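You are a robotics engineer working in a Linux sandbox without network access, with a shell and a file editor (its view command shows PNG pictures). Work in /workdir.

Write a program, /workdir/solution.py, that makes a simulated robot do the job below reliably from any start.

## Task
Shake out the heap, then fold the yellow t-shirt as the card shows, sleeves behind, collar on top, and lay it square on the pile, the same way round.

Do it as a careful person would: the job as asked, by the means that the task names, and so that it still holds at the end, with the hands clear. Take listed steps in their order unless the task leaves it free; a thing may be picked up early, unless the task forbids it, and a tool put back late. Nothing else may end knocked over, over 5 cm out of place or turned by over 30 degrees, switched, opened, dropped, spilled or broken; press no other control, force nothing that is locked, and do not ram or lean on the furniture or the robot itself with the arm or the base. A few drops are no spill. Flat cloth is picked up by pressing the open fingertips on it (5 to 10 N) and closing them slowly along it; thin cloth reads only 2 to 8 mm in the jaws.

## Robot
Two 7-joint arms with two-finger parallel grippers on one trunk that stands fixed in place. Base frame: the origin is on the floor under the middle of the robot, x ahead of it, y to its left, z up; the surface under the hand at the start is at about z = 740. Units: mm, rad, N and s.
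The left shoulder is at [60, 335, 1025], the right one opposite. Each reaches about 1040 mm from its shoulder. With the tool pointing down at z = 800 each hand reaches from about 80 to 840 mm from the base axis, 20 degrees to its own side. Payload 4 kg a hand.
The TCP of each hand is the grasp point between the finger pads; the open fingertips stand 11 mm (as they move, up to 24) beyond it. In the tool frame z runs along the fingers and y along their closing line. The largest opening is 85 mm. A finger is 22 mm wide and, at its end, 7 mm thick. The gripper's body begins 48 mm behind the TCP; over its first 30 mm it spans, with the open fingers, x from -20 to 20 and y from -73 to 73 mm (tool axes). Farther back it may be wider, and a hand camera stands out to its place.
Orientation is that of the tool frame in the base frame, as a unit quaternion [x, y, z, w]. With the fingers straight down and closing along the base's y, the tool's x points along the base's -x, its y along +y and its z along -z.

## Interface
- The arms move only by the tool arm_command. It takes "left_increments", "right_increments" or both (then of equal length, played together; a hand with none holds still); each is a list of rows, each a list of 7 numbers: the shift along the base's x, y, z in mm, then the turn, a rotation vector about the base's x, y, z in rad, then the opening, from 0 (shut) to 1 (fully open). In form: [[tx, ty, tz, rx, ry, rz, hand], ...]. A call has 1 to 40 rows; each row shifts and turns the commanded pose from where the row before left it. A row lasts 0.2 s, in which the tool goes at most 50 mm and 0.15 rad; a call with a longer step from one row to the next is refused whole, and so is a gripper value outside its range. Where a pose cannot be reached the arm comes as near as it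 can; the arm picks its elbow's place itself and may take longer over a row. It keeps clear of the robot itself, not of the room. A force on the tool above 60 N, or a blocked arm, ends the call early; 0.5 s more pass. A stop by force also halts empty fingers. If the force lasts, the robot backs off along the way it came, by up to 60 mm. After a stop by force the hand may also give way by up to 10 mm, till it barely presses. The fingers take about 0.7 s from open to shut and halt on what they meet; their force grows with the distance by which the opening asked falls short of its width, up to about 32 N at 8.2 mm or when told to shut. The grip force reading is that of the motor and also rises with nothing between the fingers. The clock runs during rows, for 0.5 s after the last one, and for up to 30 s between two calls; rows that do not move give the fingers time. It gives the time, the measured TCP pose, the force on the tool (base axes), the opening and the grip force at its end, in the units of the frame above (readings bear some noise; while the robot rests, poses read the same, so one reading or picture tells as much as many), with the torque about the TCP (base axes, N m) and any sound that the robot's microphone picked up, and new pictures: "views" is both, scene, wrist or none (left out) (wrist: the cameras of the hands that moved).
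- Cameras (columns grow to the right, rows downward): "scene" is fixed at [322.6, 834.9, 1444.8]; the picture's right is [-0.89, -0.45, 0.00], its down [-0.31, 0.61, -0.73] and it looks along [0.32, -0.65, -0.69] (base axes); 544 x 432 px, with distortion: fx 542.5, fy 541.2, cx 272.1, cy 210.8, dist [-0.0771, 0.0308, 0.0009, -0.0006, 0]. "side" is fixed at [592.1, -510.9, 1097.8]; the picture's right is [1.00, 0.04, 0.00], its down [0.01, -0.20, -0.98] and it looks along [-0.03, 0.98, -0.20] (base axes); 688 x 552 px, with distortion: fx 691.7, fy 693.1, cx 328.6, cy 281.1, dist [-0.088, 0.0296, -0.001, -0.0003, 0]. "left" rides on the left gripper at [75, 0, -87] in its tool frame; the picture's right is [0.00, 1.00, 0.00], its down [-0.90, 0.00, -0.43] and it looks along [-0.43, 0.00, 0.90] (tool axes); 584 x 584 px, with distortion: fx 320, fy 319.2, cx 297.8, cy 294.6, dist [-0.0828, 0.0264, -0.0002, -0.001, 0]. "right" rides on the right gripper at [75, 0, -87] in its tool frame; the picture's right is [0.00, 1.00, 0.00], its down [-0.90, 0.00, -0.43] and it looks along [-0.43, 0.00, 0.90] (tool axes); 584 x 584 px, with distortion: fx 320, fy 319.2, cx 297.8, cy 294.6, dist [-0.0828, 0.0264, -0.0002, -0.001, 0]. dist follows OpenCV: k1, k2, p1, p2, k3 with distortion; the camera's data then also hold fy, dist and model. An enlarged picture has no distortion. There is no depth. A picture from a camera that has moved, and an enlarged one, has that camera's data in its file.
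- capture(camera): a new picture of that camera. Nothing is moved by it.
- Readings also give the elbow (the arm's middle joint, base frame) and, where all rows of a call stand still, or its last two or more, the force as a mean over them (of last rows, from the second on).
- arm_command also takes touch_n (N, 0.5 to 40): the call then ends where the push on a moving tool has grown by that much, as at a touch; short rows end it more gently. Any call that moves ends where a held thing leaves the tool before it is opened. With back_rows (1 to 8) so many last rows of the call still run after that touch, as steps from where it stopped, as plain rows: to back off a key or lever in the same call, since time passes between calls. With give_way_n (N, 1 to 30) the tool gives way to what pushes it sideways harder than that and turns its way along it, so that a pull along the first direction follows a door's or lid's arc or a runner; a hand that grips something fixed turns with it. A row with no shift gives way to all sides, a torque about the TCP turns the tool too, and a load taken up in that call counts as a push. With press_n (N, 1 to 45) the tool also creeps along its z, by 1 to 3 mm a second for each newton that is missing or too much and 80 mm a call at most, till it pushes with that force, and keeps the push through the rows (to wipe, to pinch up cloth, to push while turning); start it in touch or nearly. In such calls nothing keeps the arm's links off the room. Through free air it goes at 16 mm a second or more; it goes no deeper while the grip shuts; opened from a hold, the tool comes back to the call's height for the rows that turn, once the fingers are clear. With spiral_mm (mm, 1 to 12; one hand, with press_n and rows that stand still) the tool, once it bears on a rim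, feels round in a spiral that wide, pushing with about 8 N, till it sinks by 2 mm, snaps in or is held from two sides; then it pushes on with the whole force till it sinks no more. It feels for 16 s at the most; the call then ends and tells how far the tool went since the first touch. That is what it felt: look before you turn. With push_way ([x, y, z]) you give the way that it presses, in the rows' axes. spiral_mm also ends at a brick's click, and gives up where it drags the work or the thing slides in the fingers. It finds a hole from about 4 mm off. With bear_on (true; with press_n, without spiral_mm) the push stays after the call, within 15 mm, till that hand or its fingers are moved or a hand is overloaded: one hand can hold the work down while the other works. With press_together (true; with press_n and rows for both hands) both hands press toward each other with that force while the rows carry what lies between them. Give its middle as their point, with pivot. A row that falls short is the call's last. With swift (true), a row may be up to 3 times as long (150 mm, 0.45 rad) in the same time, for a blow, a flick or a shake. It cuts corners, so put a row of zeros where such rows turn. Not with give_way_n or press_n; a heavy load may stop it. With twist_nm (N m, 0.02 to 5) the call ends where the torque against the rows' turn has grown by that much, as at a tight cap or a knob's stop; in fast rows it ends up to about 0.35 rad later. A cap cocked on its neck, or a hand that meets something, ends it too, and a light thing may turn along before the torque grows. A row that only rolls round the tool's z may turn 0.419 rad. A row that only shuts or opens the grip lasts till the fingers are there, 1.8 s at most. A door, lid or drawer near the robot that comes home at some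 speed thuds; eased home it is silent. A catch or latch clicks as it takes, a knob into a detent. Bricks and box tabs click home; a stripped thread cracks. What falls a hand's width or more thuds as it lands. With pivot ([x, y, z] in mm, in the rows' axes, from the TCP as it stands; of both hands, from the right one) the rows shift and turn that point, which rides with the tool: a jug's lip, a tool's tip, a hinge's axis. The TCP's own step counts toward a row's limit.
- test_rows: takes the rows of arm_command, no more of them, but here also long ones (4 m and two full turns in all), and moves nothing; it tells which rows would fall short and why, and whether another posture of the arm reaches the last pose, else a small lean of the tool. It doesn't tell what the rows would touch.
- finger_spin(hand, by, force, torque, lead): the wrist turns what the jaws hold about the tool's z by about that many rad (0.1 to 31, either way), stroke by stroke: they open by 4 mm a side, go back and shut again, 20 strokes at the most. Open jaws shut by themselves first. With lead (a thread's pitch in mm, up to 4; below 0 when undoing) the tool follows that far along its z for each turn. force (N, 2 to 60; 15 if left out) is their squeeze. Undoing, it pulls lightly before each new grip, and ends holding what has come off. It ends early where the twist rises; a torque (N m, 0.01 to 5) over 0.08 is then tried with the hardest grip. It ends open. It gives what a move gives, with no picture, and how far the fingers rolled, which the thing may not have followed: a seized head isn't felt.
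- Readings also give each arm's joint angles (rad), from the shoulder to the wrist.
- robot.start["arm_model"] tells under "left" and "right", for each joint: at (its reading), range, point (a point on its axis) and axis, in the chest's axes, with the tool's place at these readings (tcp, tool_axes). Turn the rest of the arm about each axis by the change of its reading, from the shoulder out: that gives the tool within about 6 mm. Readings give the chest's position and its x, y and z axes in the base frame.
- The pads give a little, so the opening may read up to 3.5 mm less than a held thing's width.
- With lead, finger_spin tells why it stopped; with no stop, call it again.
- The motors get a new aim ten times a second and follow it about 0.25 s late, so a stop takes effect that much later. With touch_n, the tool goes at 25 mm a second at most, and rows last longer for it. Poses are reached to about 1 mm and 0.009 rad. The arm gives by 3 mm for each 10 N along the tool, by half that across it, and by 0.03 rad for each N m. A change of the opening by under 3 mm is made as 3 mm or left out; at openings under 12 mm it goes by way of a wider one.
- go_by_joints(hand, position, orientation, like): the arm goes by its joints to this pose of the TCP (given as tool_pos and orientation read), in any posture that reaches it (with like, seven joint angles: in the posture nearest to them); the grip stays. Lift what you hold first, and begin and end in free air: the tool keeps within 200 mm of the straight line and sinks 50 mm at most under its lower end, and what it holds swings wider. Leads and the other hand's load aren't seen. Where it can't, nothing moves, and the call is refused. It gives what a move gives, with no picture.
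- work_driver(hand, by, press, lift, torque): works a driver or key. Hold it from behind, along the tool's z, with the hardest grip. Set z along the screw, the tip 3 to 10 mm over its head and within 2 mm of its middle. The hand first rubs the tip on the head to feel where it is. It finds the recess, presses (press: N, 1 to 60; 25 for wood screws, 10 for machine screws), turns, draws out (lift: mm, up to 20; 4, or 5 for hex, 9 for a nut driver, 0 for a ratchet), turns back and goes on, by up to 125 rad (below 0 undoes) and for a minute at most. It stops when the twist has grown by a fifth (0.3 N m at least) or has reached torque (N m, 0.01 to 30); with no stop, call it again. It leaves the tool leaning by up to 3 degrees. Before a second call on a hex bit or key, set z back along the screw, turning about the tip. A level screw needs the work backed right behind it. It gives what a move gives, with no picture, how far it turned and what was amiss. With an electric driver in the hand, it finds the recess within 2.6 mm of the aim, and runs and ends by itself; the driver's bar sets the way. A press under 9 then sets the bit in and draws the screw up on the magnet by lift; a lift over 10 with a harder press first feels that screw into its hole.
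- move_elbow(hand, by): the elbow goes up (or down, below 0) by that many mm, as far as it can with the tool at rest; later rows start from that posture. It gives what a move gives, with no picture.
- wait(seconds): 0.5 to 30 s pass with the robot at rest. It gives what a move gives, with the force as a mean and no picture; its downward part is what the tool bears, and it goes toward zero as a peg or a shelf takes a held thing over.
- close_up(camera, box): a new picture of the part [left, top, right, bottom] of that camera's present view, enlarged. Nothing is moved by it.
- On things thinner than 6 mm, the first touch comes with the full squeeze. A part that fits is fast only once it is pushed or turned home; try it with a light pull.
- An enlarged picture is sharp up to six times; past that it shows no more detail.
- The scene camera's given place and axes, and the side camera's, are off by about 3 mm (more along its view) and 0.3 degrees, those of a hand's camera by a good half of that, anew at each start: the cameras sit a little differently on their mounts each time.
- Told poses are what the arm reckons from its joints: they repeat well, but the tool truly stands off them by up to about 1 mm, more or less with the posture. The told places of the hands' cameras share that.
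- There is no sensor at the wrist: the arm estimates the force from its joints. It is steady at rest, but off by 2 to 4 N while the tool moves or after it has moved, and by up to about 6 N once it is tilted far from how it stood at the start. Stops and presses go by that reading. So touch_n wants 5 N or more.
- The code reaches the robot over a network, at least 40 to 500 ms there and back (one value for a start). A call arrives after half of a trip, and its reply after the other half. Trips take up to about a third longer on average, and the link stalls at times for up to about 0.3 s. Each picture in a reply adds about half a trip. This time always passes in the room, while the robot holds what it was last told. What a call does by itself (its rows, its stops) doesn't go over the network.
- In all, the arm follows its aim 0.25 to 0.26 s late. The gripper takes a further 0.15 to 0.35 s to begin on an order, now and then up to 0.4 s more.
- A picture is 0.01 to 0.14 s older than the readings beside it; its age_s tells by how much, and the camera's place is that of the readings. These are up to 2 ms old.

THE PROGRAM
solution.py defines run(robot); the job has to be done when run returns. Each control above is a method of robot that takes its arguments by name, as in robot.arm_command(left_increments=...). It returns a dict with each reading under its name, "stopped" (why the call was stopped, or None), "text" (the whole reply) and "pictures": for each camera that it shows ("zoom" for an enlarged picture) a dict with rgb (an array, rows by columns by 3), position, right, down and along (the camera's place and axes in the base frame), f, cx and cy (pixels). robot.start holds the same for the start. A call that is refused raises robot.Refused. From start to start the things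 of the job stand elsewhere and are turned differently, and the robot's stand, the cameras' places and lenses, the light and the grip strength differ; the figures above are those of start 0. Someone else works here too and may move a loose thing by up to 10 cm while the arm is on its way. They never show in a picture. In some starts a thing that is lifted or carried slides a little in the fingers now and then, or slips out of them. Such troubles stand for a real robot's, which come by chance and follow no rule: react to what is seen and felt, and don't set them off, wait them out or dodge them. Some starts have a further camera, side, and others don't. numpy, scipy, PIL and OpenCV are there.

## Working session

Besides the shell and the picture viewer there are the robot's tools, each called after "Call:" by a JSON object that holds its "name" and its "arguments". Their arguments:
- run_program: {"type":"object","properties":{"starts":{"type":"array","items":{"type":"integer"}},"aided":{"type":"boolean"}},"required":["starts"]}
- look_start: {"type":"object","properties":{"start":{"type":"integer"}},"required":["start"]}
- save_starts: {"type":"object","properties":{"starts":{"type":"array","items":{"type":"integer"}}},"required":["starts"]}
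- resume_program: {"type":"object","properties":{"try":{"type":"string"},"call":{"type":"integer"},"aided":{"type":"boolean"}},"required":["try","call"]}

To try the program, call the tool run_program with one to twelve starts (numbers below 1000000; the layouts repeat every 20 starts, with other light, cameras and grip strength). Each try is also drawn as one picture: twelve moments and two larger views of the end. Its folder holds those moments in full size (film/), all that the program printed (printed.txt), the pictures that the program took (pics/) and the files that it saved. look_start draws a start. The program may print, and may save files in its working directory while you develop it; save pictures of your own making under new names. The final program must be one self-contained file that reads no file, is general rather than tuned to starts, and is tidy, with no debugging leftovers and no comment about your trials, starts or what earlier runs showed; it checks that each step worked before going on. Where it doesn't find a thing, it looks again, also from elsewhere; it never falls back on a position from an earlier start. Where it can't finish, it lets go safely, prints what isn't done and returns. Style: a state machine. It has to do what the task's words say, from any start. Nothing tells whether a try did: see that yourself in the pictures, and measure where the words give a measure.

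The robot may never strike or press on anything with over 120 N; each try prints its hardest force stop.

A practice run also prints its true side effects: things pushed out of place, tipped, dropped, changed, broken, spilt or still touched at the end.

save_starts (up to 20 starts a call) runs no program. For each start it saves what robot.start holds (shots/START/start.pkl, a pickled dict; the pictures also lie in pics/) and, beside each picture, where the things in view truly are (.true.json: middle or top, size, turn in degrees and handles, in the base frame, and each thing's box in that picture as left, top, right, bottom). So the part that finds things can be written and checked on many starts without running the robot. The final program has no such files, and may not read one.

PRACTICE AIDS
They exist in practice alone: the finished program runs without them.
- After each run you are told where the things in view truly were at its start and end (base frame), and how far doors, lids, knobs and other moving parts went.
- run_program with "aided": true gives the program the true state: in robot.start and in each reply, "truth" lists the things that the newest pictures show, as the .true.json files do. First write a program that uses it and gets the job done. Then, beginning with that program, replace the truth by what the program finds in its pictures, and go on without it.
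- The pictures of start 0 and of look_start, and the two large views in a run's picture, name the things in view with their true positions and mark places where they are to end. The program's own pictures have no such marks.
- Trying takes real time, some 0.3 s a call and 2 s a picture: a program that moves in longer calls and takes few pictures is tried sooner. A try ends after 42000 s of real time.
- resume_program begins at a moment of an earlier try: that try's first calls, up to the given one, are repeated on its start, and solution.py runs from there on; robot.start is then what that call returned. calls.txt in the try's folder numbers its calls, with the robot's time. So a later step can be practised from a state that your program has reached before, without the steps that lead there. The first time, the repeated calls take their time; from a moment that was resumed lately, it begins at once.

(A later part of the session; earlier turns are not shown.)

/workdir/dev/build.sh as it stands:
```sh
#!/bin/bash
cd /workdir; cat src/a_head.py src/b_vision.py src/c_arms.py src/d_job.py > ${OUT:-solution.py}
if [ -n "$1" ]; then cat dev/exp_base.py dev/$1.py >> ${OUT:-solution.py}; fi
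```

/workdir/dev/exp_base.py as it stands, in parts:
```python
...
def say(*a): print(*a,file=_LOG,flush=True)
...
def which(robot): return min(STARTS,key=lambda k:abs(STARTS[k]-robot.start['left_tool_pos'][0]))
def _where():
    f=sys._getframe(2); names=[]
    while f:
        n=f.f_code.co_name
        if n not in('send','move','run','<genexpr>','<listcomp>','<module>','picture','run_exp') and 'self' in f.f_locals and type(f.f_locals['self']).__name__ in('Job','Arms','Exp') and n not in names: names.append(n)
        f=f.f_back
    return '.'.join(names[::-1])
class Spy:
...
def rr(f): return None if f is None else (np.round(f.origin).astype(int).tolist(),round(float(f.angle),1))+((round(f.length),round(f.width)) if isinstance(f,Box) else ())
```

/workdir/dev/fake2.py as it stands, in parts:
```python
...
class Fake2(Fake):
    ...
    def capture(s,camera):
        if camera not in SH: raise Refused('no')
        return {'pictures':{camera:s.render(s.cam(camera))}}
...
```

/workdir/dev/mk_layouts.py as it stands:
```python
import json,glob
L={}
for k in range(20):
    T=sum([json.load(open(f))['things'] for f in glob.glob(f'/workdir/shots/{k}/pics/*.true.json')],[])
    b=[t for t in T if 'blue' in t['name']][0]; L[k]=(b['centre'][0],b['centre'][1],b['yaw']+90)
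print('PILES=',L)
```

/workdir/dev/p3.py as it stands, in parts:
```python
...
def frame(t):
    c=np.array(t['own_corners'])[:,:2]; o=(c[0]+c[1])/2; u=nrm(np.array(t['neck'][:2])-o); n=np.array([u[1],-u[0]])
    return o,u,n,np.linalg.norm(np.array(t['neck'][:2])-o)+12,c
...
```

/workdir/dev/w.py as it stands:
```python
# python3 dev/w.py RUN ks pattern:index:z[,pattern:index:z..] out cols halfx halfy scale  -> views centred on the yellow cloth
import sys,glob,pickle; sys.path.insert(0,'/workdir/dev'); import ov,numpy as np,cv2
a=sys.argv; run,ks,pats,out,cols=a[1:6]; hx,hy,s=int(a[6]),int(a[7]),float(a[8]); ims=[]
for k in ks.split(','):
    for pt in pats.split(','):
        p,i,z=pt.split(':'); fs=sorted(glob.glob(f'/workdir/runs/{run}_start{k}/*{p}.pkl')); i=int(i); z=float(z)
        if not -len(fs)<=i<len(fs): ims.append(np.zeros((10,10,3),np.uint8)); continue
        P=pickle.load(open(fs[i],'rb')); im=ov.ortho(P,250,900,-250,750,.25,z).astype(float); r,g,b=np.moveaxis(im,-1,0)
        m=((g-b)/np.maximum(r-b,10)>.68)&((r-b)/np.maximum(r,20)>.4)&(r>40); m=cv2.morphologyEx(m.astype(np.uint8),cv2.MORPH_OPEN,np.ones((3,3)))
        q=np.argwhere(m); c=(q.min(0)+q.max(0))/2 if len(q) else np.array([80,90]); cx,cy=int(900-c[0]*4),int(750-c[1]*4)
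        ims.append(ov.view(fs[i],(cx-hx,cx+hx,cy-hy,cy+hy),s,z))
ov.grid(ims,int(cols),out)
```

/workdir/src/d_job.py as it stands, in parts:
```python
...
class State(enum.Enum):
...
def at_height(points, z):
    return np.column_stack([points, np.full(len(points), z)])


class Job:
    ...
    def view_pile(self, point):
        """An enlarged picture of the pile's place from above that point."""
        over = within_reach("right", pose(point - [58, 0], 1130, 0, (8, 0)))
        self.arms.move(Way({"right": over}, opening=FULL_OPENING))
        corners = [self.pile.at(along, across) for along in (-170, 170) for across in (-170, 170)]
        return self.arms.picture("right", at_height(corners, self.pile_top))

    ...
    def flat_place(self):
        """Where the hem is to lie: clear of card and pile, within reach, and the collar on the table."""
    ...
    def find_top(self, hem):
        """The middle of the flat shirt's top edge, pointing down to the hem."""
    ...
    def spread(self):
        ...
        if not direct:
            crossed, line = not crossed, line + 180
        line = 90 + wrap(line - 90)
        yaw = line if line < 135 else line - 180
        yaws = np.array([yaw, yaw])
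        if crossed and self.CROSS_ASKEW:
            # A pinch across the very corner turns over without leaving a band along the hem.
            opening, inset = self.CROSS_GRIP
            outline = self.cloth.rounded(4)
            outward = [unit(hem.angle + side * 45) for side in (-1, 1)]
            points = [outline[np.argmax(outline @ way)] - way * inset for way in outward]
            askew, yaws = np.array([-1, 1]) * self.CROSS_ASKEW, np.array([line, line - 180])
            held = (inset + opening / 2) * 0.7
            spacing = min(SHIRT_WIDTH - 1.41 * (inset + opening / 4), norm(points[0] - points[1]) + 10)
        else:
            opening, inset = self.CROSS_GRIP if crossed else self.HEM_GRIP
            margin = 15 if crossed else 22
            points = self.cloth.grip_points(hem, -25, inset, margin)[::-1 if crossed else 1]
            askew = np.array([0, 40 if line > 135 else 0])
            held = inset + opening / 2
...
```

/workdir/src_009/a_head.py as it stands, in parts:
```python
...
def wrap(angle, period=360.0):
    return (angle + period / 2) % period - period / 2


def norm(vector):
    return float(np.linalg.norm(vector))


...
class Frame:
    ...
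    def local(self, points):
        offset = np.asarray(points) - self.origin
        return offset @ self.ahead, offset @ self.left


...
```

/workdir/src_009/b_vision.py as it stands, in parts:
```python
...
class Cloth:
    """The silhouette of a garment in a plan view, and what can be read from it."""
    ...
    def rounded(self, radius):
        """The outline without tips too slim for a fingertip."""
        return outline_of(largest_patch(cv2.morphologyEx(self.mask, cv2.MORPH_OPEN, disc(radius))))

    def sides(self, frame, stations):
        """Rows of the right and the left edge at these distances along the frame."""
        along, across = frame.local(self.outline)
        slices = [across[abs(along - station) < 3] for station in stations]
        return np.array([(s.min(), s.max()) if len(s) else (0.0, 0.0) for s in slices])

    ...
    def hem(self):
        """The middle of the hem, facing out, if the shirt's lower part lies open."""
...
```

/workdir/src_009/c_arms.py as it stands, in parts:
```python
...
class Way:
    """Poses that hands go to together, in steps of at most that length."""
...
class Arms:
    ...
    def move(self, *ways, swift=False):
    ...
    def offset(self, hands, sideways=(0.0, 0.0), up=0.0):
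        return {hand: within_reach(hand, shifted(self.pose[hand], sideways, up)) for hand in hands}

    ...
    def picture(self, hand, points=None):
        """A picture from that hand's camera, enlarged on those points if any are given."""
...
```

```bash
cd /workdir && python3 - <<'E'
p='src/d_job.py'; s=open(p).read()
a='''        outline = self.cloth.rounded(4)
        outline = outline[top.local(outline)[0] > 280]
        tip = outline[np.argmax(outline @ out)]
'''
b='''        outline = self.cloth.rounded(6)
        outline = outline[top.local(outline)[0] > 280]
        tip = outline[np.argmax(outline @ (out + 0.2 * top.ahead))]
'''
assert a in s; open(p,'w').write(s.replace(a,b))
p='dev/exp_base.py'; s=open(p).read()
i=s.index('STARTS=');j=s.index('def _where')
import subprocess
s=s[:i]+subprocess.check_output(['python3','dev/mk_layouts.py']).decode()+"def which(p): return min(PILES,key=lambda k:norm(np.subtract(PILES[k],(*p.origin,p.angle))*[1,1,2]))\n"+s[j:]
open(p,'w').write(s)
E
cat > dev/exp7.py <<'E'
VAR={ # layout: overrides
 2:dict(),
 3:dict(SIDE_APEX=(.5,1.2),HEM_HANDS=('left',),STRIP_GRIP=(40,16)),
 4:dict(CORNER_FIRST=True,CORNER_TURN=0,SHAKE_PATH=((165,1175),(175,1080),(310,910),(440,815),(540,790))),
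 7:dict(SIDE_RELEASE=(30,24),HEM_HANDS=('left',),SHAKE_PATH=((165,1150),(175,1050),(290,900),(420,810),(570,785))),
 14:dict(CORNER_FIRST=True,CORNER_TURN=0,SIDE_APEX=(.5,1.15),HALF_WIDTH=82,SHAKE_SPACING=410),
 1:dict(SIDE_APEX=(.45,1.1),SIDE_RELEASE=(40,0),SIDE_LEAN=20,HEM_HANDS=('left',),STRIP_GRIP=(48,18)),
 19:dict(CROSS_GRIP=(40,10)),
 9:dict(CROSS_GRIP=(32,8),SPREAD_RELEASE=(20,0),SIDE_APEX=(.42,1.0),SIDE_RELEASE=(40,0),SIDE_LEAN=0),
 13:dict(CROSS_GRIP=(44,16),SIDE_APEX=(.5,1.2),HALF_WIDTH=82),
 16:dict(CROSS_GRIP=(44,8),CROSS_ASKEW=0,CORNER_FIRST=True,CORNER_TURN=20,SIDE_RELEASE=(34,20)),
 6:dict(CROSS_GRIP=(28,10),SPREAD_RELEASE=(4,30),SIDE_LEAN=50,SIDE_RELEASE=(24,0)),
 17:dict(CROSS_ASKEW=30,SPREAD_RELEASE=(16,14),HEM_HANDS=('left',),STRIP_GRIP=(30,10),SIDE_APEX=(.55,1.35)),
}
class Exp(Job):
    MAX_VISITS={State.SHAKE:2,State.SPREAD:3,State.FOLD_SIDES:1}
    def __init__(self,robot):
        Job.__init__(self,robot); A=self.arms; p0,l0=A.pinch,A.let_go
        def pinch(t,o,**kw):
            say('     targets',{h:np.round(v).astype(int).tolist() for h,v in t.items()}); return p0(t,o,**kw)
        def let_go(*a,**kw):
            if self.visits[State.SPREAD]: self.snap('left','side')
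            return l0(*a,**kw)
        A.pinch,A.let_go=pinch,let_go
    def snap(self,*cams):
        for c in cams:
            try: self.robot.capture(camera=c)
            except self.robot.Refused: pass
    def edges(self): return self.cloth.sides(self.top,np.arange(40.,421,40)).round().astype(int).T.tolist()
    def survey(self):
        s=Job.survey(self); k=which(self.pile); v=VAR.get(k,{}); say('     layout',k,v)
        for a,b in v.items(): setattr(self,a,b)
        say('     pile',rr(self.pile),round(self.pile_top,1),'edge',self.edge,'place',rr(self.flat_place())); return s
    def assess(self):
        s=Job.assess(self); say('     assess',s.name,'hem',rr(self.hem),'face_up',self.face_up,'top',rr(self.top))
        if s is State.SPREAD and self.visits[State.SPREAD]>=1 and not self.face_up and abs(wrap(self.hem.angle))<30: self.top=self.find_top(self.hem); s=State.FOLD_SIDES; say('     forced on')
        return s
    def fold_sleeve(self,side):
        say('     side',side,self.HALF_WIDTH,'top',rr(self.top),self.edges()); Job.fold_sleeve(self,side)
    def fold_corners(self):
        say('     corners top',rr(self.top),self.edges()); return Job.fold_corners(self)
    def stereo(self):
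        self.arms.move(Way({'left':self.arms.offset(['left'],(0,90))['left']}))
        lo,hi=self.cloth.outline.min(0)-40,self.cloth.outline.max(0)+40
        self.arms.picture('left',at_height(list(itertools.product(*zip(lo,hi))),755))
    def fold_hem(self):
        say('     strip top',rr(self.top),self.edges())
        s=Job.fold_hem(self); say('     packet',rr(self.packet)); self.stereo(); return s
    def hovering(self):
        say('     pile',rr(self.pile),round(self.pile_top,1)); self.snap('left','scene','side')
    def inspect(self):
        Job.inspect(self); self.view_pile(self.pile.origin+[0,-90])
        return State.DONE
_nk=Cloth.neckline
def _neckline(self,frame):
    v=_nk(self,frame); say('     neckline',round(v,2),round(frame.angle)); return v
Cloth.neckline=_neckline
def run(robot):
    j=Exp(Spy(robot)); j.robot.job=j
    try: j.run()
    except Exception: say(traceback.format_exc()); print('CRASH',traceback.format_exc()[-60:])
E
dev/build.sh exp7 && time python3 dev/fake2.py 2 3 4 7 1 19 13 17 2>&1 | cut -c1-200
```

```text
== 2
The shirt lies on the pile, 179 by 216 mm, -17 mm along and 0 mm across from its middle, turned by 0 degrees; neckline 1.00.
   time 141 calls 60 pile (array([613.,  -4.]), 10.0)
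   [spread.pinch] #29  > WARN {'gap': (-53, 'upper', 'fore', 11, 16)}
   [spread.pinch] #30  > WARN {'gap': (-12, 'upper', 'fore', 0, 7)}
   [spread] #31  > WARN {'gap': (-31, 'upper', 'fore', 1, 17)}
   [fold_corners.fold_corner.pinch] #58  > WARN {'left sing': np.float64(0.15)}
   [fold_corners.fold_corner.pinch] #59  > WARN {'left sing': np.float64(0.15)}
   [turn_over] #97  > WARN {'left sing': np.float64(0.13), 'left j7': 179}
   [turn_over.let_go] #99  > WARN {'right sing': np.float64(0.18), 'right j7': -179, 'left j7': 179}
== 3
The shirt lies on the pile, 162 by 297 mm, -139 mm along and -11 mm across from its middle, turned by -18 degrees; neckline 0.00.
   time 145 calls 61 pile (array([615.,  -6.]), -17.0)
   [spread.pinch] #29  > WARN {'gap': (-53, 'upper', 'fore', 11, 16)}
   [spread.pinch] #30  > WARN {'gap': (-12, 'upper', 'fore', 6, 7)}
   [spread] #31  > WARN {'gap': (-32, 'upper', 'fore', 1, 17)}
   [fold_corners.fold_corner.pinch] #60  > WARN {'left sing': np.float64(0.1)}
   [fold_corners.fold_corner.pinch] #61  > WARN {'left sing': np.float64(0.1)}
   [fold_corners.fold_corner] #62  > WARN {'left sing': np.float64(0.15)}
== 4
Trouble in 'fold the sides and sleeves in': the left side didn't fold in.
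Not done: shake out the heap, and what follows it: it was tried too often.
   time 177 calls 70 pile (array([536.,  -6.]), -7.0)
   [spread.pinch] #29  > WARN {'gap': (-15, 'upper', 'fore', 10, 15)}
   [spread.pinch] #30  > WARN {'gap': (19, 'upper', 'fore', 6, 7)}
   [spread] #31  > WARN {'gap': (6, 'upper', 'fore', 1, 17)}
   [spread] #79  > WARN {'right j7': 173, 'gap': (-46, 'upper', 'vis', 14, 26)}
   [spread.let_go] #81  > WARN {'gap': (5, 'upper', 'fore', 4, 5)}
   [assess.look] #82  > WARN {'gap': (23, 'upper', 'fore', 0, 25), 'right j7': -177}
== 7
The shirt lies on the pile, 279 by 164 mm, -160 mm along and 3 mm across from its middle, turned by 45 degrees; neckline 0.00.
   time 142 calls 60 pile (array([606.,  -1.]), 24.0)
   [spread.pinch] #29  > WARN {'gap': (-49, 'upper', 'fore', 11, 16)}
   [spread.pinch] #30  > WARN {'gap': (-11, 'upper', 'fore', 0, 7)}
   [spread] #31  > WARN {'gap': (-30, 'upper', 'fore', 1, 17)}
   [fold_corners.fold_corner.pinch] #58  > WARN {'left sing': np.float64(0.17)}
   [fold_corners.fold_corner.pinch] #59  > WARN {'left sing': np.float64(0.17)}
   [turn_over] #97  > WARN {'left j7': 176, 'right j7': -177}
   [turn_over.let_go] #99  > WARN {'right j7': -178}
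   [inspect] #100  > WARN {'left j7': -177}
== 1
The shirt lies on the pile, 257 by 162 mm, -156 mm along and 4 mm across from its middle, turned by 34 degrees; neckline 0.00.
   time 143 calls 60 pile (array([505.,  -7.]), 11.0)
   [turn_over] #97  > WARN {'right sing': np.float64(0.16), 'right j7': 176}
   [turn_over.let_go] #99  > WARN {'right sing': np.float64(0.1), 'right j7': 179}
   [inspect] #100  > WARN {'left j7': 178, 'right sing': np.float64(0.16)}
== 19
The shirt lies on the pile, 179 by 217 mm, -17 mm along and 0 mm across from its middle, turned by 0 degrees; neckline 1.00.
   time 148 calls 61 pile (array([552.,  -5.]), -7.0)
   [fold_corners.fold_corner.pinch] #60  > WARN {'left sing': np.float64(0.19)}
   [fold_corners.fold_corner.pinch] #61  > WARN {'left sing': np.float64(0.19)}
   [fold_corners.fold_corner] #62  > WARN {'left sing': np.float64(0.18)}
   [fold_corners.fold_corner.pinch] #65  > WARN {'left sing': np.float64(0.15)}
   [fold_corners.fold_corner.pinch] #66  > WARN {'left sing': np.float64(0.15)}
   [fold_corners.fold_corner] #67  > WARN {'left sing': np.float64(0.15)}
   [turn_over] #99  > WARN {'left sing': np.float64(0.12), 'right sing': np.float64(0.09)}
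   [turn_over.let_go] #101  > WARN {'left sing': np.float64(0.05)}
== 13
The shirt lies on the pile, 179 by 218 mm, -17 mm along and 0 mm across from its middle, turned by -0 degrees; neckline 1.00.
   time 147 calls 60 pile (array([526.,  -3.]), 15.0)
   [turn_over] #97  > WARN {'left j7': 173}
   [turn_over.let_go] #99  > WARN {'right sing': np.float64(0.19)}
   [inspect] #100  > WARN {'left j7': -178}
== 17
The shirt lies on the pile, 299 by 161 mm, -130 mm along and 20 mm across from its middle, turned by 41 degrees; neckline 0.00.
   time 145 calls 60 pile (array([609., -15.]), 2.0)
   [turn_over] #97  > WARN {'left sing': np.float64(0.09), 'right sing': np.float64(0.13)}
   [turn_over.let_go] #99  > WARN {'left sing': np.float64(0.11), 'right sing': np.float64(0.06), 'left j7': 178}
   [inspect] #100  > WARN {'right sing': np.float64(0.18)}
real	0m24.795s
user	0m24.904s
sys	0m1.279s
```

Call:
{"name": "run_program", "arguments": {"starts": [22,23,24,27,34,21,39,29,33,36,26,37], "aided": true}}

```text
start 22: the program ran to its end; ended at 196 s after 115 calls; force stops 0; side effects: none; picture: runs/011_start22/film.png
truly, at the start (base frame, mm): small yellow t-shirt middle [569.0, 439.0, 772.0], its own corners (two of the hem, then the upper outer ends) [[490.0, 434.0, 741.0], [562.0, 443.0, 741.0], [618.0, 341.0, 741.0], [514.0, 516.0, 741.0]], the middle of its top edge [653.0, 417.0, 745.0], 20% lying open; small folded blue t-shirt middle [613.0, -4.0, 785.0], turned -80.0 degrees; small folded cream t-shirt middle [615.0, -6.0, 764.0], turned -83.0 degrees; shirt pile board middle [613.0, -9.0, 747.0], turned -82.0 degrees
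truly, at the end (base frame, mm): small yellow t-shirt middle [602.0, -5.0, 811.0], its own corners (two of the hem, then the upper outer ends) [[655.0, 56.0, 801.0], [710.0, -49.0, 800.0], [655.0, -28.0, 802.0], [610.0, 31.0, 822.0]], the middle of its top edge [708.0, 5.0, 797.0], 27% lying open; small folded blue t-shirt middle [613.0, -4.0, 785.0], turned -80.0 degrees; small folded cream t-shirt middle [615.0, -6.0, 764.0], turned -83.0 degrees; shirt pile board middle [613.0, -9.0, 747.0], turned -82.0 degrees
The shirt lies on the pile, 195 by 222 mm, -1 mm along and 1 mm across from its middle, turned by -2 degrees; neckline 0.78.

start 23: the program ran to its end; ended at 209 s after 117 calls; force stops 0; side effects: none; picture: runs/011_start23/film.png
truly, at the start (base frame, mm): small yellow t-shirt middle [569.0, 439.0, 772.0], its own corners (two of the hem, then the upper outer ends) [[490.0, 434.0, 741.0], [562.0, 443.0, 741.0], [618.0, 341.0, 741.0], [514.0, 516.0, 741.0]], the middle of its top edge [653.0, 417.0, 745.0], 20% lying open; small folded blue t-shirt middle [615.0, -6.0, 785.0], turned -107.0 degrees; small folded cream t-shirt middle [610.0, -13.0, 764.0], turned -110.0 degrees; shirt pile board middle [612.0, -10.0, 747.0], turned -108.0 degrees
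truly, at the end (base frame, mm): small yellow t-shirt middle [609.0, -11.0, 810.0], its own corners (two of the hem, then the upper outer ends) [[688.0, 49.0, 800.0], [669.0, -105.0, 799.0], [675.0, -55.0, 804.0], [638.0, -38.0, 807.0]], the middle of its top edge [715.0, -68.0, 796.0], 31% lying open; small folded blue t-shirt middle [615.0, -6.0, 785.0], turned -107.0 degrees; small folded cream t-shirt middle [610.0, -13.0, 764.0], turned -110.0 degrees; shirt pile board middle [612.0, -10.0, 747.0], turned -108.0 degrees
The shirt lies on the pile, 212 by 232 mm, 1 mm along and -4 mm across from its middle, turned by -6 degrees; neckline 0.79.

start 24: the program ran to its end; ended at 273 s after 141 calls; force stops 0; side effects: none; picture: runs/011_start24/film.png
truly, at the start (base frame, mm): small yellow t-shirt middle [569.0, 439.0, 772.0], its own corners (two of the hem, then the upper outer ends) [[490.0, 434.0, 741.0], [562.0, 443.0, 741.0], [618.0, 341.0, 741.0], [514.0, 516.0, 741.0]], the middle of its top edge [653.0, 417.0, 745.0], 20% lying open; small folded blue t-shirt middle [536.0, -6.0, 785.0], turned -97.0 degrees; small folded cream t-shirt middle [533.0, -21.0, 764.0], turned -100.0 degrees; shirt pile board middle [534.0, -11.0, 747.0], turned -99.0 degrees
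truly, at the end (base frame, mm): small yellow t-shirt middle [519.0, 7.0, 811.0], its own corners (two of the hem, then the upper outer ends) [[594.0, 78.0, 801.0], [567.0, -67.0, 811.0], [540.0, 43.0, 811.0], [547.0, -77.0, 820.0]], the middle of its top edge [645.0, 2.0, 797.0], 26% lying open; small folded blue t-shirt middle [535.0, -6.0, 785.0], turned -97.0 degrees; small folded cream t-shirt middle [533.0, -21.0, 764.0], turned -100.0 degrees; shirt pile board middle [534.0, -11.0, 747.0], turned -99.0 degrees
The shirt lies on the pile, 186 by 236 mm, 0 mm along and 13 mm across from its middle, turned by 9 degrees; neckline 0.70.

start 27: the program ran to its end; ended at 199 s after 115 calls; force stops 0; side effects: none; picture: runs/011_start27/film.png
truly, at the start (base frame, mm): small yellow t-shirt middle [569.0, 439.0, 772.0], its own corners (two of the hem, then the upper outer ends) [[490.0, 434.0, 741.0], [562.0, 443.0, 741.0], [618.0, 341.0, 741.0], [514.0, 516.0, 741.0]], the middle of its top edge [653.0, 417.0, 745.0], 20% lying open; small folded blue t-shirt middle [606.0, -1.0, 785.0], turned -66.0 degrees; small folded cream t-shirt middle [608.0, -10.0, 764.0], turned -68.0 degrees; shirt pile board middle [607.0, -6.0, 747.0], turned -67.0 degrees
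truly, at the end (base frame, mm): small yellow t-shirt middle [608.0, -12.0, 807.0], its own corners (two of the hem, then the upper outer ends) [[608.0, 118.0, 776.0], [685.0, -79.0, 767.0], [675.0, 20.0, 803.0], [636.0, -24.0, 804.0]], the middle of its top edge [729.0, 11.0, 790.0], 33% lying open; small folded blue t-shirt middle [606.0, -1.0, 785.0], turned -66.0 degrees; small folded cream t-shirt middle [608.0, -10.0, 764.0], turned -68.0 degrees; shirt pile board middle [607.0, -6.0, 747.0], turned -67.0 degrees
The shirt lies on the pile, 240 by 233 mm, 9 mm along and -5 mm across from its middle, turned by 1 degrees; neckline 0.81.

start 34: the program ran to its end; ended at 230 s after 140 calls; force stops 0; side effects: none; picture: runs/011_start34/film.png
truly, at the start (base frame, mm): small yellow t-shirt middle [569.0, 439.0, 772.0], its own corners (two of the hem, then the upper outer ends) [[490.0, 435.0, 741.0], [562.0, 444.0, 741.0], [618.0, 341.0, 741.0], [514.0, 516.0, 741.0]], the middle of its top edge [653.0, 417.0, 745.0], 20% lying open; small folded blue t-shirt middle [575.0, -8.0, 785.0], turned -110.0 degrees; small folded cream t-shirt middle [569.0, -12.0, 764.0], turned -113.0 degrees; shirt pile board middle [572.0, -12.0, 747.0], turned -112.0 degrees
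truly, at the end (base frame, mm): small yellow t-shirt middle [571.0, 1.0, 809.0], its own corners (two of the hem, then the upper outer ends) [[660.0, 23.0, 812.0], [652.0, -87.0, 809.0], [571.0, -24.0, 807.0], [621.0, 6.0, 815.0]], the middle of its top edge [666.0, -51.0, 797.0], 28% lying open; small folded blue t-shirt middle [575.0, -8.0, 785.0], turned -110.0 degrees; small folded cream t-shirt middle [569.0, -12.0, 764.0], turned -113.0 degrees; shirt pile board middle [572.0, -12.0, 747.0], turned -112.0 degrees
The shirt lies on the pile, 207 by 223 mm, 3 mm along and 7 mm across from its middle, turned by 2 degrees; neckline 0.85.

start 21: the program ran to its end; ended at 161 s after 83 calls; force stops 0; side effects: none; picture: runs/011_start21/film.png
truly, at the start (base frame, mm): small yellow t-shirt middle [563.0, 421.0, 772.0], its own corners (two of the hem, then the upper outer ends) [[642.0, 425.0, 741.0], [570.0, 416.0, 741.0], [514.0, 519.0, 741.0], [618.0, 344.0, 741.0]], the middle of its top edge [479.0, 443.0, 745.0], 20% lying open; small folded blue t-shirt middle [505.0, -7.0, 785.0], turned -79.0 degrees; small folded cream t-shirt middle [507.0, -9.0, 764.0], turned -82.0 degrees; shirt pile board middle [505.0, -12.0, 747.0], turned -80.0 degrees
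truly, at the end (base frame, mm): small yellow t-shirt middle [555.0, 537.0, 746.0], its own corners (two of the hem, then the upper outer ends) [[798.0, 570.0, 750.0], [672.0, 307.0, 749.0], [499.0, 598.0, 749.0], [496.0, 693.0, 754.0]], the middle of its top edge [360.0, 580.0, 742.0], 74% lying open; small folded blue t-shirt middle [505.0, -7.0, 785.0], turned -79.0 degrees; small folded cream t-shirt middle [507.0, -9.0, 764.0], turned -82.0 degrees; shirt pile board middle [505.0, -12.0, 747.0], turned -80.0 degrees
truly, parts that move: teal gift mailer left front ear turns from 90 (shut) to 0 (open) degrees: -0 at the start, -0 to -0 on the way, -0 at the end; teal gift mailer left outer wall turns from 90 (shut) to 0 (open) degrees: -0 at the start, -0 to -0 on the way, -0 at the end; teal gift mailer front wall turns from 90 (shut) to 0 (open) degrees: 0 at the start, 0 to 0 on the way, 0 at the end; teal gift mailer right front ear turns from 90 (shut) to 0 (open) degrees: -0 at the start, -0 to -0 on the way, -0 at the end; teal gift mailer right outer wall turns from 90 (shut) to 0 (open) degrees: -0 at the start, -0 to -0 on the way, -0 at the end; teal gift mailer right wall top turns from 90 (shut) to 0 (open) degrees: 0 at the start, 0 to 0 on the way, 0 at the end
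Trouble in 'fold the sides and sleeves in': the left hand holds no cloth.
Not done: fold the sides and sleeves in, and what follows it: it was tried too often.

start 39: the program ran to its end; ended at 193 s after 117 calls; force stops 0; side effects: none; picture: runs/011_start39/film.png
truly, at the start (base frame, mm): small yellow t-shirt middle [563.0, 421.0, 772.0], its own corners (two of the hem, then the upper outer ends) [[642.0, 425.0, 741.0], [570.0, 416.0, 741.0], [514.0, 519.0, 741.0], [618.0, 344.0, 741.0]], the middle of its top edge [479.0, 443.0, 745.0], 20% lying open; small folded blue t-shirt middle [552.0, -5.0, 785.0], turned -97.0 degrees; small folded cream t-shirt middle [550.0, -20.0, 764.0], turned -99.0 degrees; shirt pile board middle [550.0, -10.0, 747.0], turned -98.0 degrees; t-shirt folding card middle [859.0, 400.0, 873.0], turned -73.0 degrees
truly, at the end (base frame, mm): small yellow t-shirt middle [564.0, 4.0, 804.0], its own corners (two of the hem, then the upper outer ends) [[610.0, 89.0, 757.0], [610.0, -66.0, 805.0], [591.0, 4.0, 809.0], [651.0, 71.0, 759.0]], the middle of its top edge [671.0, -44.0, 766.0], 34% lying open; small folded blue t-shirt middle [552.0, -5.0, 785.0], turned -97.0 degrees; small folded cream t-shirt middle [550.0, -20.0, 764.0], turned -99.0 degrees; shirt pile board middle [550.0, -10.0, 747.0], turned -98.0 degrees
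The shirt lies on the pile, 237 by 224 mm, 16 mm along and 14 mm across from its middle, turned by -4 degrees; neckline 0.81.

start 29: the program ran to its end; ended at 212 s after 100 calls; force stops 0; side effects: none; picture: runs/011_start29/film.png
truly, at the start (base frame, mm): small yellow t-shirt middle [563.0, 421.0, 772.0], its own corners (two of the hem, then the upper outer ends) [[642.0, 425.0, 741.0], [570.0, 416.0, 741.0], [514.0, 519.0, 741.0], [618.0, 344.0, 741.0]], the middle of its top edge [479.0, 443.0, 745.0], 20% lying open; small folded blue t-shirt middle [626.0, -36.0, 785.0], turned -87.0 degrees; small folded cream t-shirt middle [627.0, -44.0, 764.0], turned -90.0 degrees; shirt pile board middle [625.0, -41.0, 747.0], turned -88.0 degrees
truly, at the end (base frame, mm): small yellow t-shirt middle [513.0, 543.0, 750.0], its own corners (two of the hem, then the upper outer ends) [[328.0, 421.0, 741.0], [342.0, 582.0, 767.0], [572.0, 511.0, 754.0], [683.0, 432.0, 749.0]], the middle of its top edge [685.0, 565.0, 741.0], 48% lying open; small folded blue t-shirt middle [626.0, -36.0, 785.0], turned -87.0 degrees; small folded cream t-shirt middle [627.0, -44.0, 764.0], turned -90.0 degrees; shirt pile board middle [625.0, -41.0, 747.0], turned -88.0 degrees
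Trouble in 'fold the hem up to the collar': the hem wasn't caught.
Not done: shake out the heap, and what follows it: it was tried too often.

start 33: the program ran to its end; ended at 212 s after 117 calls; force stops 0; side effects: none; picture: runs/011_start33/film.png
truly, at the start (base frame, mm): small yellow t-shirt middle [563.0, 421.0, 772.0], its own corners (two of the hem, then the upper outer ends) [[642.0, 425.0, 741.0], [570.0, 416.0, 741.0], [514.0, 519.0, 741.0], [618.0, 344.0, 741.0]], the middle of its top edge [479.0, 443.0, 745.0], 20% lying open; small folded blue t-shirt middle [526.0, -3.0, 785.0], turned -75.0 degrees; small folded cream t-shirt middle [528.0, -5.0, 764.0], turned -77.0 degrees; shirt pile board middle [526.0, -8.0, 747.0], turned -76.0 degrees
truly, at the end (base frame, mm): small yellow t-shirt middle [511.0, -3.0, 810.0], its own corners (two of the hem, then the upper outer ends) [[592.0, 46.0, 813.0], [631.0, -50.0, 807.0], [498.0, 36.0, 814.0], [553.0, -29.0, 820.0]], the middle of its top edge [610.0, 25.0, 804.0], 27% lying open; small folded blue t-shirt middle [526.0, -3.0, 785.0], turned -75.0 degrees; small folded cream t-shirt middle [528.0, -5.0, 764.0], turned -77.0 degrees; shirt pile board middle [526.0, -8.0, 747.0], turned -76.0 degrees
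The shirt lies on the pile, 210 by 215 mm, -4 mm along and -4 mm across from its middle, turned by 0 degrees; neckline 0.85.

start 36: the program ran to its end; ended at 238 s after 133 calls; force stops 0; side effects: none; picture: runs/011_start36/film.png
truly, at the start (base frame, mm): small yellow t-shirt middle [563.0, 421.0, 772.0], its own corners (two of the hem, then the upper outer ends) [[642.0, 425.0, 741.0], [570.0, 416.0, 741.0], [514.0, 519.0, 741.0], [618.0, 344.0, 741.0]], the middle of its top edge [479.0, 443.0, 745.0], 20% lying open; small folded blue t-shirt middle [594.0, -1.0, 785.0], turned -98.0 degrees; small folded cream t-shirt middle [592.0, -15.0, 764.0], turned -101.0 degrees; shirt pile board middle [593.0, -6.0, 747.0], turned -99.0 degrees
truly, at the end (base frame, mm): small yellow t-shirt middle [585.0, -1.0, 811.0], its own corners (two of the hem, then the upper outer ends) [[656.0, 15.0, 805.0], [650.0, -57.0, 801.0], [600.0, 15.0, 815.0], [583.0, -59.0, 821.0]], the middle of its top edge [708.0, -27.0, 795.0], 27% lying open; small folded blue t-shirt middle [594.0, -1.0, 785.0], turned -98.0 degrees; small folded cream t-shirt middle [592.0, -15.0, 764.0], turned -101.0 degrees; shirt pile board middle [592.0, -6.0, 747.0], turned -99.0 degrees
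truly, parts that move: teal gift mailer right inner wall turns from 90 (shut) to 0 (open) degrees: 0 at the start, 0 to 0 on the way, 0 at the end
The shirt lies on the pile, 184 by 238 mm, 7 mm along and -3 mm across from its middle, turned by -2 degrees; neckline 0.79.

start 26: the program ran to its end; ended at 198 s after 115 calls; force stops 0; side effects: none; picture: runs/011_start26/film.png
truly, at the start (base frame, mm): small yellow t-shirt middle [563.0, 421.0, 772.0], its own corners (two of the hem, then the upper outer ends) [[642.0, 425.0, 741.0], [570.0, 416.0, 741.0], [514.0, 519.0, 741.0], [618.0, 344.0, 741.0]], the middle of its top edge [479.0, 443.0, 745.0], 20% lying open; small folded blue t-shirt middle [596.0, -9.0, 785.0], turned -73.0 degrees; small folded cream t-shirt middle [598.0, -12.0, 764.0], turned -76.0 degrees; shirt pile board middle [596.0, -14.0, 747.0], turned -74.0 degrees
truly, at the end (base frame, mm): small yellow t-shirt middle [591.0, -3.0, 810.0], its own corners (two of the hem, then the upper outer ends) [[665.0, 68.0, 801.0], [708.0, -59.0, 807.0], [595.0, 46.0, 818.0], [618.0, -12.0, 805.0]], the middle of its top edge [705.0, 39.0, 795.0], 30% lying open; small folded blue t-shirt middle [596.0, -9.0, 785.0], turned -73.0 degrees; small folded cream t-shirt middle [598.0, -12.0, 764.0], turned -76.0 degrees; shirt pile board middle [596.0, -14.0, 747.0], turned -74.0 degrees
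The shirt lies on the pile, 213 by 225 mm, 14 mm along and 0 mm across from its middle, turned by 2 degrees; neckline 0.81.

start 37: the program ran to its end; ended at 205 s after 127 calls; force stops 0; side effects: none; picture: runs/011_start37/film.png
truly, at the start (base frame, mm): small yellow t-shirt middle [563.0, 421.0, 772.0], its own corners (two of the hem, then the upper outer ends) [[642.0, 425.0, 741.0], [570.0, 416.0, 741.0], [514.0, 519.0, 741.0], [618.0, 344.0, 741.0]], the middle of its top edge [479.0, 443.0, 745.0], 20% lying open; small folded blue t-shirt middle [609.0, -15.0, 785.0], turned -88.0 degrees; small folded cream t-shirt middle [609.0, -23.0, 764.0], turned -90.0 degrees; shirt pile board middle [608.0, -20.0, 747.0], turned -89.0 degrees
truly, at the end (base frame, mm): small yellow t-shirt middle [604.0, -23.0, 812.0], its own corners (two of the hem, then the upper outer ends) [[619.0, -2.0, 807.0], [630.0, -77.0, 797.0], [680.0, -39.0, 801.0], [672.0, -8.0, 806.0]], the middle of its top edge [731.0, -18.0, 787.0], 31% lying open; small folded blue t-shirt middle [609.0, -15.0, 785.0], turned -88.0 degrees; small folded cream t-shirt middle [609.0, -23.0, 764.0], turned -90.0 degrees; shirt pile board middle [608.0, -20.0, 747.0], turned -89.0 degrees
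The shirt lies on the pile, 214 by 242 mm, 9 mm along and -14 mm across from its middle, turned by -0 degrees; neckline 0.83.
```

```bash
cd /workdir && for k in 22 23 24 27 34 21 39 29 33 36 26 37; do echo "== $k $(grep -E '^     (neckline|assess|forced)' runs/011_start$k/log.txt | sed 's/^ *//; s/top.*//; s/neckline/n/; s/assess//; s/face_up//' | tr '\n' '|' | cut -d'|' -f3- | cut -c1-330)"; done; python3 dev/w.py 011 22,23,24,27,34,39 "assess_leftzoom:-1:742,fold_sides_leftzoom:0:744,fold_sides_leftzoom:1:746,fold_corners_leftzoom:0:746,fold_hem_leftzoom:0:754,inspect_rightzoom:0:816" out/a.png 6 260 270 0.5
```

```text
== 22  SHAKE hem None  False |n 0.84 -83| SPREAD hem ([575, 294], -82.9)  False |n 0.25 169| FOLD_SIDES hem ([775, 301], -11.1)  False |n 0.83 10|n 0.12 -170|n 0.78 10|
== 23  SHAKE hem None  False |n 0.92 -88| SPREAD hem ([548, 296], -87.5)  False |n 0.08 168| FOLD_SIDES hem ([747, 434], -11.6)  False |n 0.83 -17|n 0.1 163|n 0.79 -17|
== 24  SHAKE hem None  False |n 0.7 -79| SPREAD hem ([595, 264], -79.4)  False |n 0.01 183| FOLD_SIDES hem ([715, 384], 3.2)  False |n 0.84 -7|n 0.14 173|n 0.7 -7|
== 27  SHAKE hem None  False |n 0.78 -83| SPREAD hem ([564, 298], -83.4)  False |n 0.31 161| FOLD_SIDES hem ([752, 430], -19.4)  False |n 0.88 24|n 0.11 -156|n 0.81 24|
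== 34  SHAKE hem None  False |n 0.8 -84| SPREAD hem ([571, 298], -84.4)  False |n 0.05 175| FOLD_SIDES hem ([753, 319], -4.6)  False |n 0.82 -20|n 0.1 160|n 0.85 -20|
== 21  SHAKE hem None  False |n 0.12 -87| SPREAD hem ([521, 263], -87.2)  True |n 0.31 162| FOLD_SIDES hem ([769, 430], -18.3)  False |n 0.34 154| SPREAD hem ([756, 433], -26.4)  False |forced on|
== 39  SHAKE hem None  False |n 0.08 -87| SPREAD hem ([535, 268], -86.6)  True |n 0.17 180| FOLD_SIDES hem ([719, 367], -0.2)  False |n 0.88 -7|n 0.08 173|n 0.81 -7|
== 29  SHAKE hem None  False |n 0.13 -86| SPREAD hem ([549, 267], -86.3)  True |n 0.29 180| FOLD_SIDES hem ([797, 317], -0.1)  False | SHAKE hem None  False | SHAKE hem None  False |
== 33  SHAKE hem None  False |n 0.2 -85| SPREAD hem ([547, 272], -84.6)  True |n 0.02 180| FOLD_SIDES hem ([732, 359], -0.5)  False |n 0.9 16|n 0.17 -164|n 0.85 16|
== 36  SHAKE hem None  False |n 0.12 -87| SPREAD hem ([545, 271], -86.8)  True |n 0.18 172| FOLD_SIDES hem ([773, 311], -8.5)  False |n 0.85 -8|n 0.08 172|n 0.79 -8|
== 26  SHAKE hem None  False |n 0.1 -86| SPREAD hem ([551, 263], -86.3)  True |n 0.22 174| FOLD_SIDES hem ([806, 334], -5.7)  False |n 0.84 17|n 0.1 -163|n 0.81 17|
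== 37  SHAKE hem None  False |n 0.19 -89| SPREAD hem ([538, 266], -88.5)  True |n 0.03 181| FOLD_SIDES hem ([763, 356], 1.3)  False |n 0.86 2|n 0.11 -178|n 0.83 2|
```

View /workdir/out/a.png

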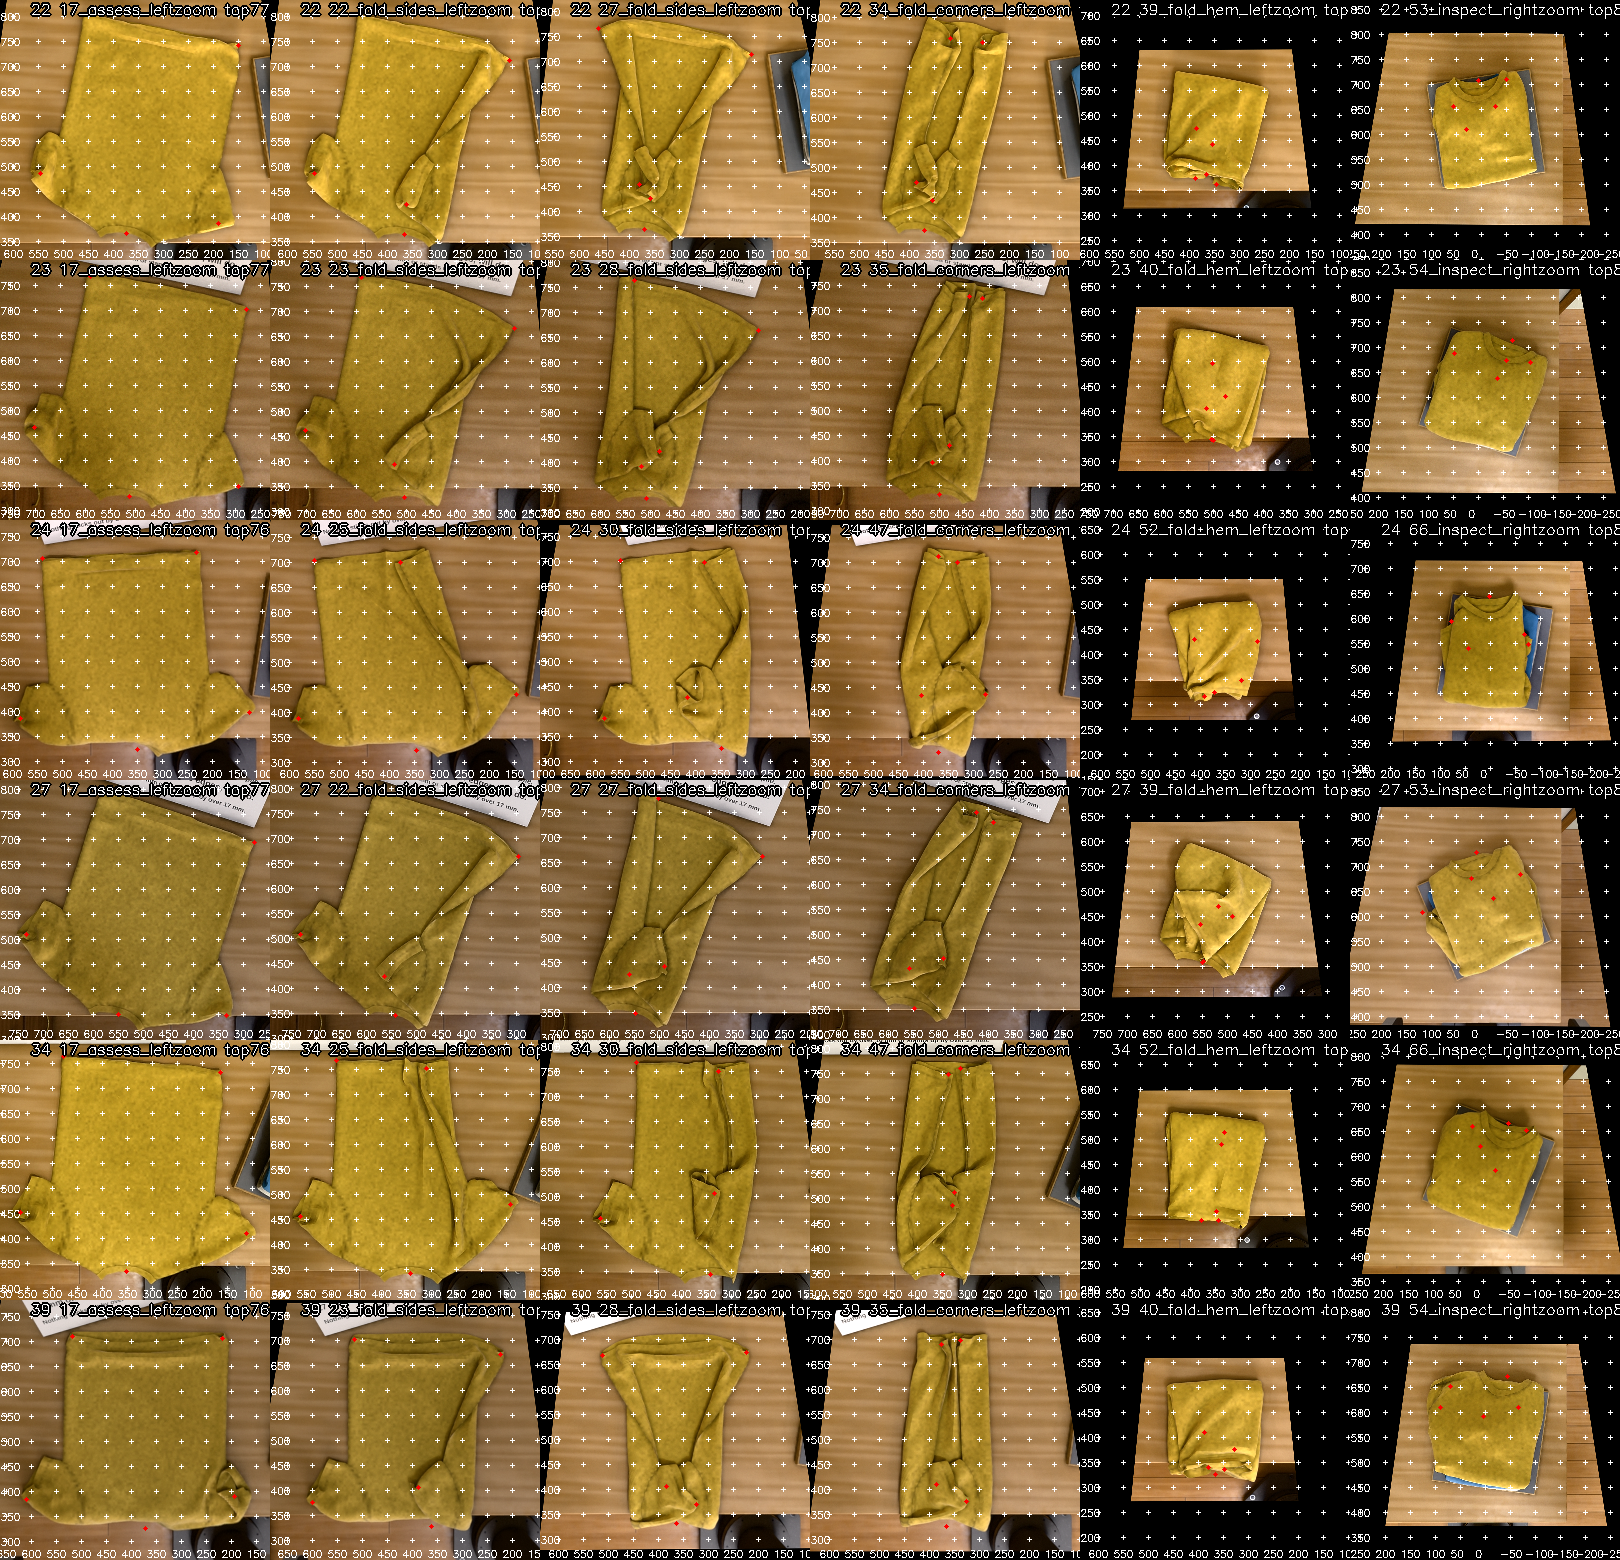

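```bash
cd /workdir && python3 dev/w.py 011 21,29,33,36,26,37 "assess_leftzoom:2:742,fold_sides_leftzoom:0:744,fold_sides_leftzoom:1:746,fold_corners_leftzoom:0:746,fold_hem_leftzoom:0:754,inspect_rightzoom:0:816" out/a.png 6 260 270 0.5;  python3 dev/w.py 011 22,23,24,27,34,39,33,36,26,37 "inspect_rightzoom:0:816" out/b.png 5 150 150 1.05
```

```text
(no output)
```

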